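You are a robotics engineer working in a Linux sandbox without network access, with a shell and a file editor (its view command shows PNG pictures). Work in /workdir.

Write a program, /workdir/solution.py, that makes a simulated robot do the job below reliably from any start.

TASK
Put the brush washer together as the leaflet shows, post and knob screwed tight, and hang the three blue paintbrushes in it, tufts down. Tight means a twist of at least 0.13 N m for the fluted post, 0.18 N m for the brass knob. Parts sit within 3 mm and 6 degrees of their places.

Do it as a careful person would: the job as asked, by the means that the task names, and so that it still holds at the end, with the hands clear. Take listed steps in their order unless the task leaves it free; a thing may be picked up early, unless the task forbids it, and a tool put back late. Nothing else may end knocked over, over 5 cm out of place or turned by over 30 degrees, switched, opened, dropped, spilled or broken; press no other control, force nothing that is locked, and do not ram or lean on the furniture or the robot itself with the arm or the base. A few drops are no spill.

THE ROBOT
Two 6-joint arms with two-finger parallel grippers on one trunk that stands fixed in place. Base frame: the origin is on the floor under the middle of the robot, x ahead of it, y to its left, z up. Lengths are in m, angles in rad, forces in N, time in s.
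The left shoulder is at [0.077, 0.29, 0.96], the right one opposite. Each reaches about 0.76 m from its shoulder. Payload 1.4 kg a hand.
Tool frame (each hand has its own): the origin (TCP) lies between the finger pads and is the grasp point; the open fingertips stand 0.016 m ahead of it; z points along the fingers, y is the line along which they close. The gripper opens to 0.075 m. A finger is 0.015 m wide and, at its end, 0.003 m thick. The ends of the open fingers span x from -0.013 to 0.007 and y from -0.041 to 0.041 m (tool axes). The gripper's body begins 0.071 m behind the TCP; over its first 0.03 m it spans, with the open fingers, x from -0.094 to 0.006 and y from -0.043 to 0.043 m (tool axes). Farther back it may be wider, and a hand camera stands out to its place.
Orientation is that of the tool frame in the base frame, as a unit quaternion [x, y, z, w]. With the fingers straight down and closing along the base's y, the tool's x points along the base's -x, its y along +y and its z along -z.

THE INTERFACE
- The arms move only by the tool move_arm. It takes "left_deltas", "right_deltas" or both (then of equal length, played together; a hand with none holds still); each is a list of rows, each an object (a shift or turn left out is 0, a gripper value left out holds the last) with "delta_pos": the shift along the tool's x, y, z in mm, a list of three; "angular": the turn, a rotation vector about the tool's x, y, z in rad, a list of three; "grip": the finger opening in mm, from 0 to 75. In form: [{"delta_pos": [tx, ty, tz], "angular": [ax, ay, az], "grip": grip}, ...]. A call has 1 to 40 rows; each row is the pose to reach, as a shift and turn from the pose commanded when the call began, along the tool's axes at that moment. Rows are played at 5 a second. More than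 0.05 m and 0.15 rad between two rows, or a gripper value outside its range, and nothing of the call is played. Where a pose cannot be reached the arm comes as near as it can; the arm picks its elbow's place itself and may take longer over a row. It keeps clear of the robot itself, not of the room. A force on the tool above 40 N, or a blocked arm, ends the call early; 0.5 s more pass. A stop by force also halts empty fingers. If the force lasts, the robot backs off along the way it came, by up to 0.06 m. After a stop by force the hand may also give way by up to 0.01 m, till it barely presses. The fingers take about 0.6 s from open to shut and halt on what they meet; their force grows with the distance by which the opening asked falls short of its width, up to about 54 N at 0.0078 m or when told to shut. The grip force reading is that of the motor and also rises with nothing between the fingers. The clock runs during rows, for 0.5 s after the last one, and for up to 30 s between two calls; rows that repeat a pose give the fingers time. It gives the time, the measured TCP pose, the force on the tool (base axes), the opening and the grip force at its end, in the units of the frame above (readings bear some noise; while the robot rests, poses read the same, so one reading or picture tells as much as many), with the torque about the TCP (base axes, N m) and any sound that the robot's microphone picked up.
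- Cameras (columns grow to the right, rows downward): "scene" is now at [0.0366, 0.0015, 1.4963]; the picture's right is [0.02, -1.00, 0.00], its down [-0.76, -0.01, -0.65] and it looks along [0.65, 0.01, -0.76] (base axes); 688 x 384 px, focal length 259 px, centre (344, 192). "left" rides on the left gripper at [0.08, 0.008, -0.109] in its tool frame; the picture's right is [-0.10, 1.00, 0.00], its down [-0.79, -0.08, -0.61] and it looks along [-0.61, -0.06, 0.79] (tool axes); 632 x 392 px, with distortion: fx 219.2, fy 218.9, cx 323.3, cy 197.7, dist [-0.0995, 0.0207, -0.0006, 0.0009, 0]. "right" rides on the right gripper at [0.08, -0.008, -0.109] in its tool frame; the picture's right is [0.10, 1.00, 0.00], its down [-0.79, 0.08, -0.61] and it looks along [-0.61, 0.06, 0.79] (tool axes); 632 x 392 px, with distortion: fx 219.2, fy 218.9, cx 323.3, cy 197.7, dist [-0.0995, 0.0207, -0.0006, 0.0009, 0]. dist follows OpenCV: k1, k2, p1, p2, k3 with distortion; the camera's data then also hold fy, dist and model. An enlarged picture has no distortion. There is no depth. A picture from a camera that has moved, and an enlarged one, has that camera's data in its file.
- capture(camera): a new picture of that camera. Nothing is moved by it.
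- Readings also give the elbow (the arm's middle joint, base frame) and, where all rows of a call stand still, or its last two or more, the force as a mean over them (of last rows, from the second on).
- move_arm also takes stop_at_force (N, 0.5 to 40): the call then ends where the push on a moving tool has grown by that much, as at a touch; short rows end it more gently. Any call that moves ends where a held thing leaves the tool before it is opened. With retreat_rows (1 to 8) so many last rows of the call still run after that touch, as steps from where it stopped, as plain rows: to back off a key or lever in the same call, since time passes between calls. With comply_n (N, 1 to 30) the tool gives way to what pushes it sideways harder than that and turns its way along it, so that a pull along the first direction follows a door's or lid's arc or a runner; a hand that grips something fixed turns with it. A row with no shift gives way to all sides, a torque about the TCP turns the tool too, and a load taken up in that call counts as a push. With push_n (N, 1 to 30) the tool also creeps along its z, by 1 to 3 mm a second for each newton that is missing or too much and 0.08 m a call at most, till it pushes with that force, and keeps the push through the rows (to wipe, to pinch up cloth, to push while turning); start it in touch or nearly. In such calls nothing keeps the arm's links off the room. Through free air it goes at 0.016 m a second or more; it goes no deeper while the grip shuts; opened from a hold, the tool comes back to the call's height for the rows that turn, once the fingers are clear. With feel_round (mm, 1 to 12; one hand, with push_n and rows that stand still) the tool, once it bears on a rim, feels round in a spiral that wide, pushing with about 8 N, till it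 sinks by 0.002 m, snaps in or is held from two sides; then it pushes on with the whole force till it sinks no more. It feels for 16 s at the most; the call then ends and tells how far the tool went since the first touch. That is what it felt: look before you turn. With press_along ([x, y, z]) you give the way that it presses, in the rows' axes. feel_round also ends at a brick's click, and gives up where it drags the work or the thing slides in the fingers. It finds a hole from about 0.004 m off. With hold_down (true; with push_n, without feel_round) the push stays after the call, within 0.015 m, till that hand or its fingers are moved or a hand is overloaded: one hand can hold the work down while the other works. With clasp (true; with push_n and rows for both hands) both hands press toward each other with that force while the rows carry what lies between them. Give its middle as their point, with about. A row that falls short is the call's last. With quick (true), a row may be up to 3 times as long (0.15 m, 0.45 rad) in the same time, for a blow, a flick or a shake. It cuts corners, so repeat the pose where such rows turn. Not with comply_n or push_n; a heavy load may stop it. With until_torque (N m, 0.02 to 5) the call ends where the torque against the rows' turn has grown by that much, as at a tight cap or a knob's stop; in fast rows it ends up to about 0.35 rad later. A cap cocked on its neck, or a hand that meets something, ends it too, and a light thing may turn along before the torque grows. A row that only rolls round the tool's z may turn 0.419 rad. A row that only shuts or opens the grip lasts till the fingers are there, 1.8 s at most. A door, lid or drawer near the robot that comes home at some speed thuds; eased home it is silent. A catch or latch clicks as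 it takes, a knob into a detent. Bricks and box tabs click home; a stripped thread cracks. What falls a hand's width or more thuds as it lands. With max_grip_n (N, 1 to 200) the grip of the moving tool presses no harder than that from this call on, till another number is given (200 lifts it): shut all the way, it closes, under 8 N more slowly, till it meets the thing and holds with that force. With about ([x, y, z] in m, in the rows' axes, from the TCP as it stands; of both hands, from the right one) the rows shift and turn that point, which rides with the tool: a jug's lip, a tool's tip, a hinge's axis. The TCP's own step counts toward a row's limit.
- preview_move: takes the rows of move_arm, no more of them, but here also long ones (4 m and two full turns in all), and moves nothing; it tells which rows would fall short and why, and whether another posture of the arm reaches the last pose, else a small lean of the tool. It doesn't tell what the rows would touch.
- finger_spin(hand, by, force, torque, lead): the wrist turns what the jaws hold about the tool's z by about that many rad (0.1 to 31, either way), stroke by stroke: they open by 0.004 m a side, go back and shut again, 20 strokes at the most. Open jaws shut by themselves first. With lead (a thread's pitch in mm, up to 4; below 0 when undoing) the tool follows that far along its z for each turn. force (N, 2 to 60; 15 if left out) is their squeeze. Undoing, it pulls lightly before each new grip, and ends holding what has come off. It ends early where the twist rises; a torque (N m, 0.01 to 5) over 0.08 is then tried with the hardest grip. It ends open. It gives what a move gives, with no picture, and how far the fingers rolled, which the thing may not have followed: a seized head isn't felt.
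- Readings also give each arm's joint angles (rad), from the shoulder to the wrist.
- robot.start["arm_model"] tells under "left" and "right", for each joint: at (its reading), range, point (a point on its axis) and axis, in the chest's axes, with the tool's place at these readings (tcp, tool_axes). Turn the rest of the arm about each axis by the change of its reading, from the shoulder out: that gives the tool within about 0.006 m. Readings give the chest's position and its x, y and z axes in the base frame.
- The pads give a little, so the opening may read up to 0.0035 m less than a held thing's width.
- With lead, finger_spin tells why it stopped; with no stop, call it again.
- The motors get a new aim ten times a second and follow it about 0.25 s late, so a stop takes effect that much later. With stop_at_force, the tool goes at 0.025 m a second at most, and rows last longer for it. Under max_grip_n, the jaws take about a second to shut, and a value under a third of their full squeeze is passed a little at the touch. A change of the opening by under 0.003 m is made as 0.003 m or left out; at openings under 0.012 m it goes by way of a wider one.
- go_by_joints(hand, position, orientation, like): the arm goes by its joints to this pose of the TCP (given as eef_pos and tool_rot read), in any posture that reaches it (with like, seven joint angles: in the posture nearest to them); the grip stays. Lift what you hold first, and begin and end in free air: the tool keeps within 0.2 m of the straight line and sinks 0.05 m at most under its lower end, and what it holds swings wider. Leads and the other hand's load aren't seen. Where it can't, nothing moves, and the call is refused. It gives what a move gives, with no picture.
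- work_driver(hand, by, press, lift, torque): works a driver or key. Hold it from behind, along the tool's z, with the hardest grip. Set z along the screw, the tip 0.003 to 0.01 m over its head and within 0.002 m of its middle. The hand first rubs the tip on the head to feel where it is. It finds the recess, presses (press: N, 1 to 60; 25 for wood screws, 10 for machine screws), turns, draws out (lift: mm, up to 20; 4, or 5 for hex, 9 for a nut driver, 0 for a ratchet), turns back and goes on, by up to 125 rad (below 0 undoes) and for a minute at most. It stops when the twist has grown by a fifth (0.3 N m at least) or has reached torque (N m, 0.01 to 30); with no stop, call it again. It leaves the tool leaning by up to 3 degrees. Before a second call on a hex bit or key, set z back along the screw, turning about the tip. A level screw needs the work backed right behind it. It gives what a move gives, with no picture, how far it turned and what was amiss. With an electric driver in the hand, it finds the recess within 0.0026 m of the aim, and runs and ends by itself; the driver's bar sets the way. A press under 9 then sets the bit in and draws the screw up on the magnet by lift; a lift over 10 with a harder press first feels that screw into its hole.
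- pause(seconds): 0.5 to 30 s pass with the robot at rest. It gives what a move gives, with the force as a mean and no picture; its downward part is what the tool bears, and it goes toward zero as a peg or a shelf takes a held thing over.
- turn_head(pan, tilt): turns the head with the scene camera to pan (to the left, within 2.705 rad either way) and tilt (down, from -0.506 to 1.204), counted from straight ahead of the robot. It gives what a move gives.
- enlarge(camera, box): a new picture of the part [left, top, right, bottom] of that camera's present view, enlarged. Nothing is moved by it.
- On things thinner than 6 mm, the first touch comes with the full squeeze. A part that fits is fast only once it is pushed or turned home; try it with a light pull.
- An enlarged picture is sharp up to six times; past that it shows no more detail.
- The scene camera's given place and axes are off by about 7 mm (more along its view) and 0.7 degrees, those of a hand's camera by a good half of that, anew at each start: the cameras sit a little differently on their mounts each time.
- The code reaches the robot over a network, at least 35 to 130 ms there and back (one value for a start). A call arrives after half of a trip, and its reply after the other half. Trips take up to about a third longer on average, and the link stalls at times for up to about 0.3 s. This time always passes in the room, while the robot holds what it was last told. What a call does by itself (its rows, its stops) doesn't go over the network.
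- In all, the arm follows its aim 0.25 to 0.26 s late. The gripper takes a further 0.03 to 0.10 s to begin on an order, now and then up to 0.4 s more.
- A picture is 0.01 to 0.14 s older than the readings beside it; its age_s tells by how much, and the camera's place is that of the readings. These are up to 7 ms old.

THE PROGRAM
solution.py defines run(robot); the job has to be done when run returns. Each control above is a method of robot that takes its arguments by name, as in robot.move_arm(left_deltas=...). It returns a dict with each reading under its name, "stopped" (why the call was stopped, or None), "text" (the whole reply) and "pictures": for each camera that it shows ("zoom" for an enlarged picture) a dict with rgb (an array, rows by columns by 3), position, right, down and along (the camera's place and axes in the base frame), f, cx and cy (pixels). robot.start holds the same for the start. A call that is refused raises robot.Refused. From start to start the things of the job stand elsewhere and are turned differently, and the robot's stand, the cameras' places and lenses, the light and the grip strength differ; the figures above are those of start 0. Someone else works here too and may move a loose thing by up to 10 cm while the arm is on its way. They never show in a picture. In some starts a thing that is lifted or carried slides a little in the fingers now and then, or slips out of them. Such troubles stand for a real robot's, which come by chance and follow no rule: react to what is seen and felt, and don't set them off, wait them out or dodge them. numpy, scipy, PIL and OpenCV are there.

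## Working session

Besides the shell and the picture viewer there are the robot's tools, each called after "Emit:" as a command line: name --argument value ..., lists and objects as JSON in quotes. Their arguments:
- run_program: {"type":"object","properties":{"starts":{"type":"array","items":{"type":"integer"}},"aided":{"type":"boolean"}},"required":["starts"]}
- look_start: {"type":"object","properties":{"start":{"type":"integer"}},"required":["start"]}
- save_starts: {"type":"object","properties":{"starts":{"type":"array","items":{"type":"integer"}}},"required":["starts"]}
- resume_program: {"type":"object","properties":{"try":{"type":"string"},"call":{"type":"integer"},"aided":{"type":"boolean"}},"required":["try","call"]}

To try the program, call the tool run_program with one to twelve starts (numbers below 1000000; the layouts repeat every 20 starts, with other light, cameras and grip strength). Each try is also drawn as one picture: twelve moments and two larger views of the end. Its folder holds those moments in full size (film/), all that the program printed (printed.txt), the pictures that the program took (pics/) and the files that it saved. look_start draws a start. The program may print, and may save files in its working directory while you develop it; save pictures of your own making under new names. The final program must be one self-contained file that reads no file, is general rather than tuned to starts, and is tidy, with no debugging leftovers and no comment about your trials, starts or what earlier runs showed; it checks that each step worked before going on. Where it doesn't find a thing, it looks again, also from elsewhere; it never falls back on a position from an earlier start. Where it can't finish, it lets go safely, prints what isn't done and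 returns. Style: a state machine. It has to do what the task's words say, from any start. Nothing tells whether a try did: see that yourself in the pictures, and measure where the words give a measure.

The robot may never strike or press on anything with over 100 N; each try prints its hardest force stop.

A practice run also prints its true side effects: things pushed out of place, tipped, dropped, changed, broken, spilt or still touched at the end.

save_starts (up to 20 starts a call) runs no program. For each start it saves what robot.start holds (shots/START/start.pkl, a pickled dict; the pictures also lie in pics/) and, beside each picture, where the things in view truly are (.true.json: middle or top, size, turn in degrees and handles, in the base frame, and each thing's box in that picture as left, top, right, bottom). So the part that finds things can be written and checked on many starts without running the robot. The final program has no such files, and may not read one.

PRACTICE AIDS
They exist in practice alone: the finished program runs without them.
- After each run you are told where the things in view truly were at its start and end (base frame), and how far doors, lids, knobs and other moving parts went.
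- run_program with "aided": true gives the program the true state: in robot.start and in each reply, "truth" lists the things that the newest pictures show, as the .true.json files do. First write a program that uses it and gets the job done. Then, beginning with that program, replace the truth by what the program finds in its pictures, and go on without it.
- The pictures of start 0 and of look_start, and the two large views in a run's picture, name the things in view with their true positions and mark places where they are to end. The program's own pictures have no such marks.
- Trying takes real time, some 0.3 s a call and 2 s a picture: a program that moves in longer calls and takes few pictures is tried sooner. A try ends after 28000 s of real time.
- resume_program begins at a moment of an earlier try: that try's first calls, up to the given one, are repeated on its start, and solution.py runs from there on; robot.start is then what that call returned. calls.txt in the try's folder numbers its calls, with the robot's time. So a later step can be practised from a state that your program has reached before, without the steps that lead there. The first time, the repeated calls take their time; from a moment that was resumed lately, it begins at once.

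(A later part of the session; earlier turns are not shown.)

View /tmp/ends.png

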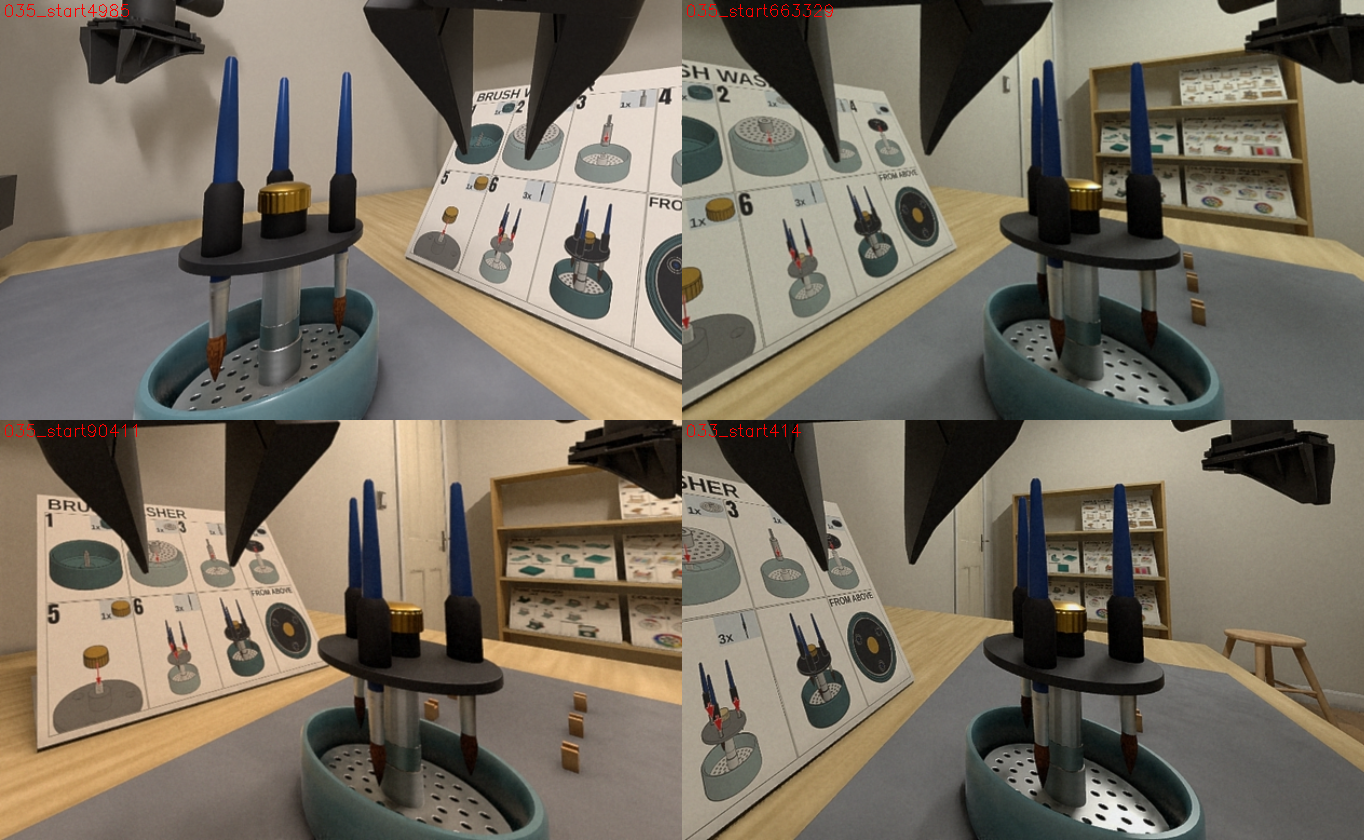

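```bash
cd /workdir; for d in runs/032_* runs/033_* runs/035_*; do cmp -s solution.py $d/solution.py || echo differs $d; done; grep -c 'dbg\|OPT\|truth\|open(\|pickle' solution.py; P="runs/032_*/printed.txt runs/033_*/printed.txt runs/035_*/printed.txt"; echo tries $(ls $P | wc -l) done $(grep -l 'is put together' $P | wc -l) slips $(cat $P | grep -c 'left the tool') in $(grep -l 'left the tool' $P | wc -l) moved $(grep -l 'not where it was' $P | wc -l) reach $(grep -l 'clear way\|fell short\|cannot reach' $P | wc -l); for k in post knob; do cat $P | grep "The $k is tight" | awk '{print $6}' | sort | sed -n '1p;$p' | tr '\n' ' '; echo $k; done; tail -5 solution.py
```

```text
0
tries 32 done 32 slips 10 in 6 moved 5 reach 4
0.26 0.37 post
0.33 0.39 knob


def run(robot):
    job = Job(robot)
    job.run(job.survey)
```

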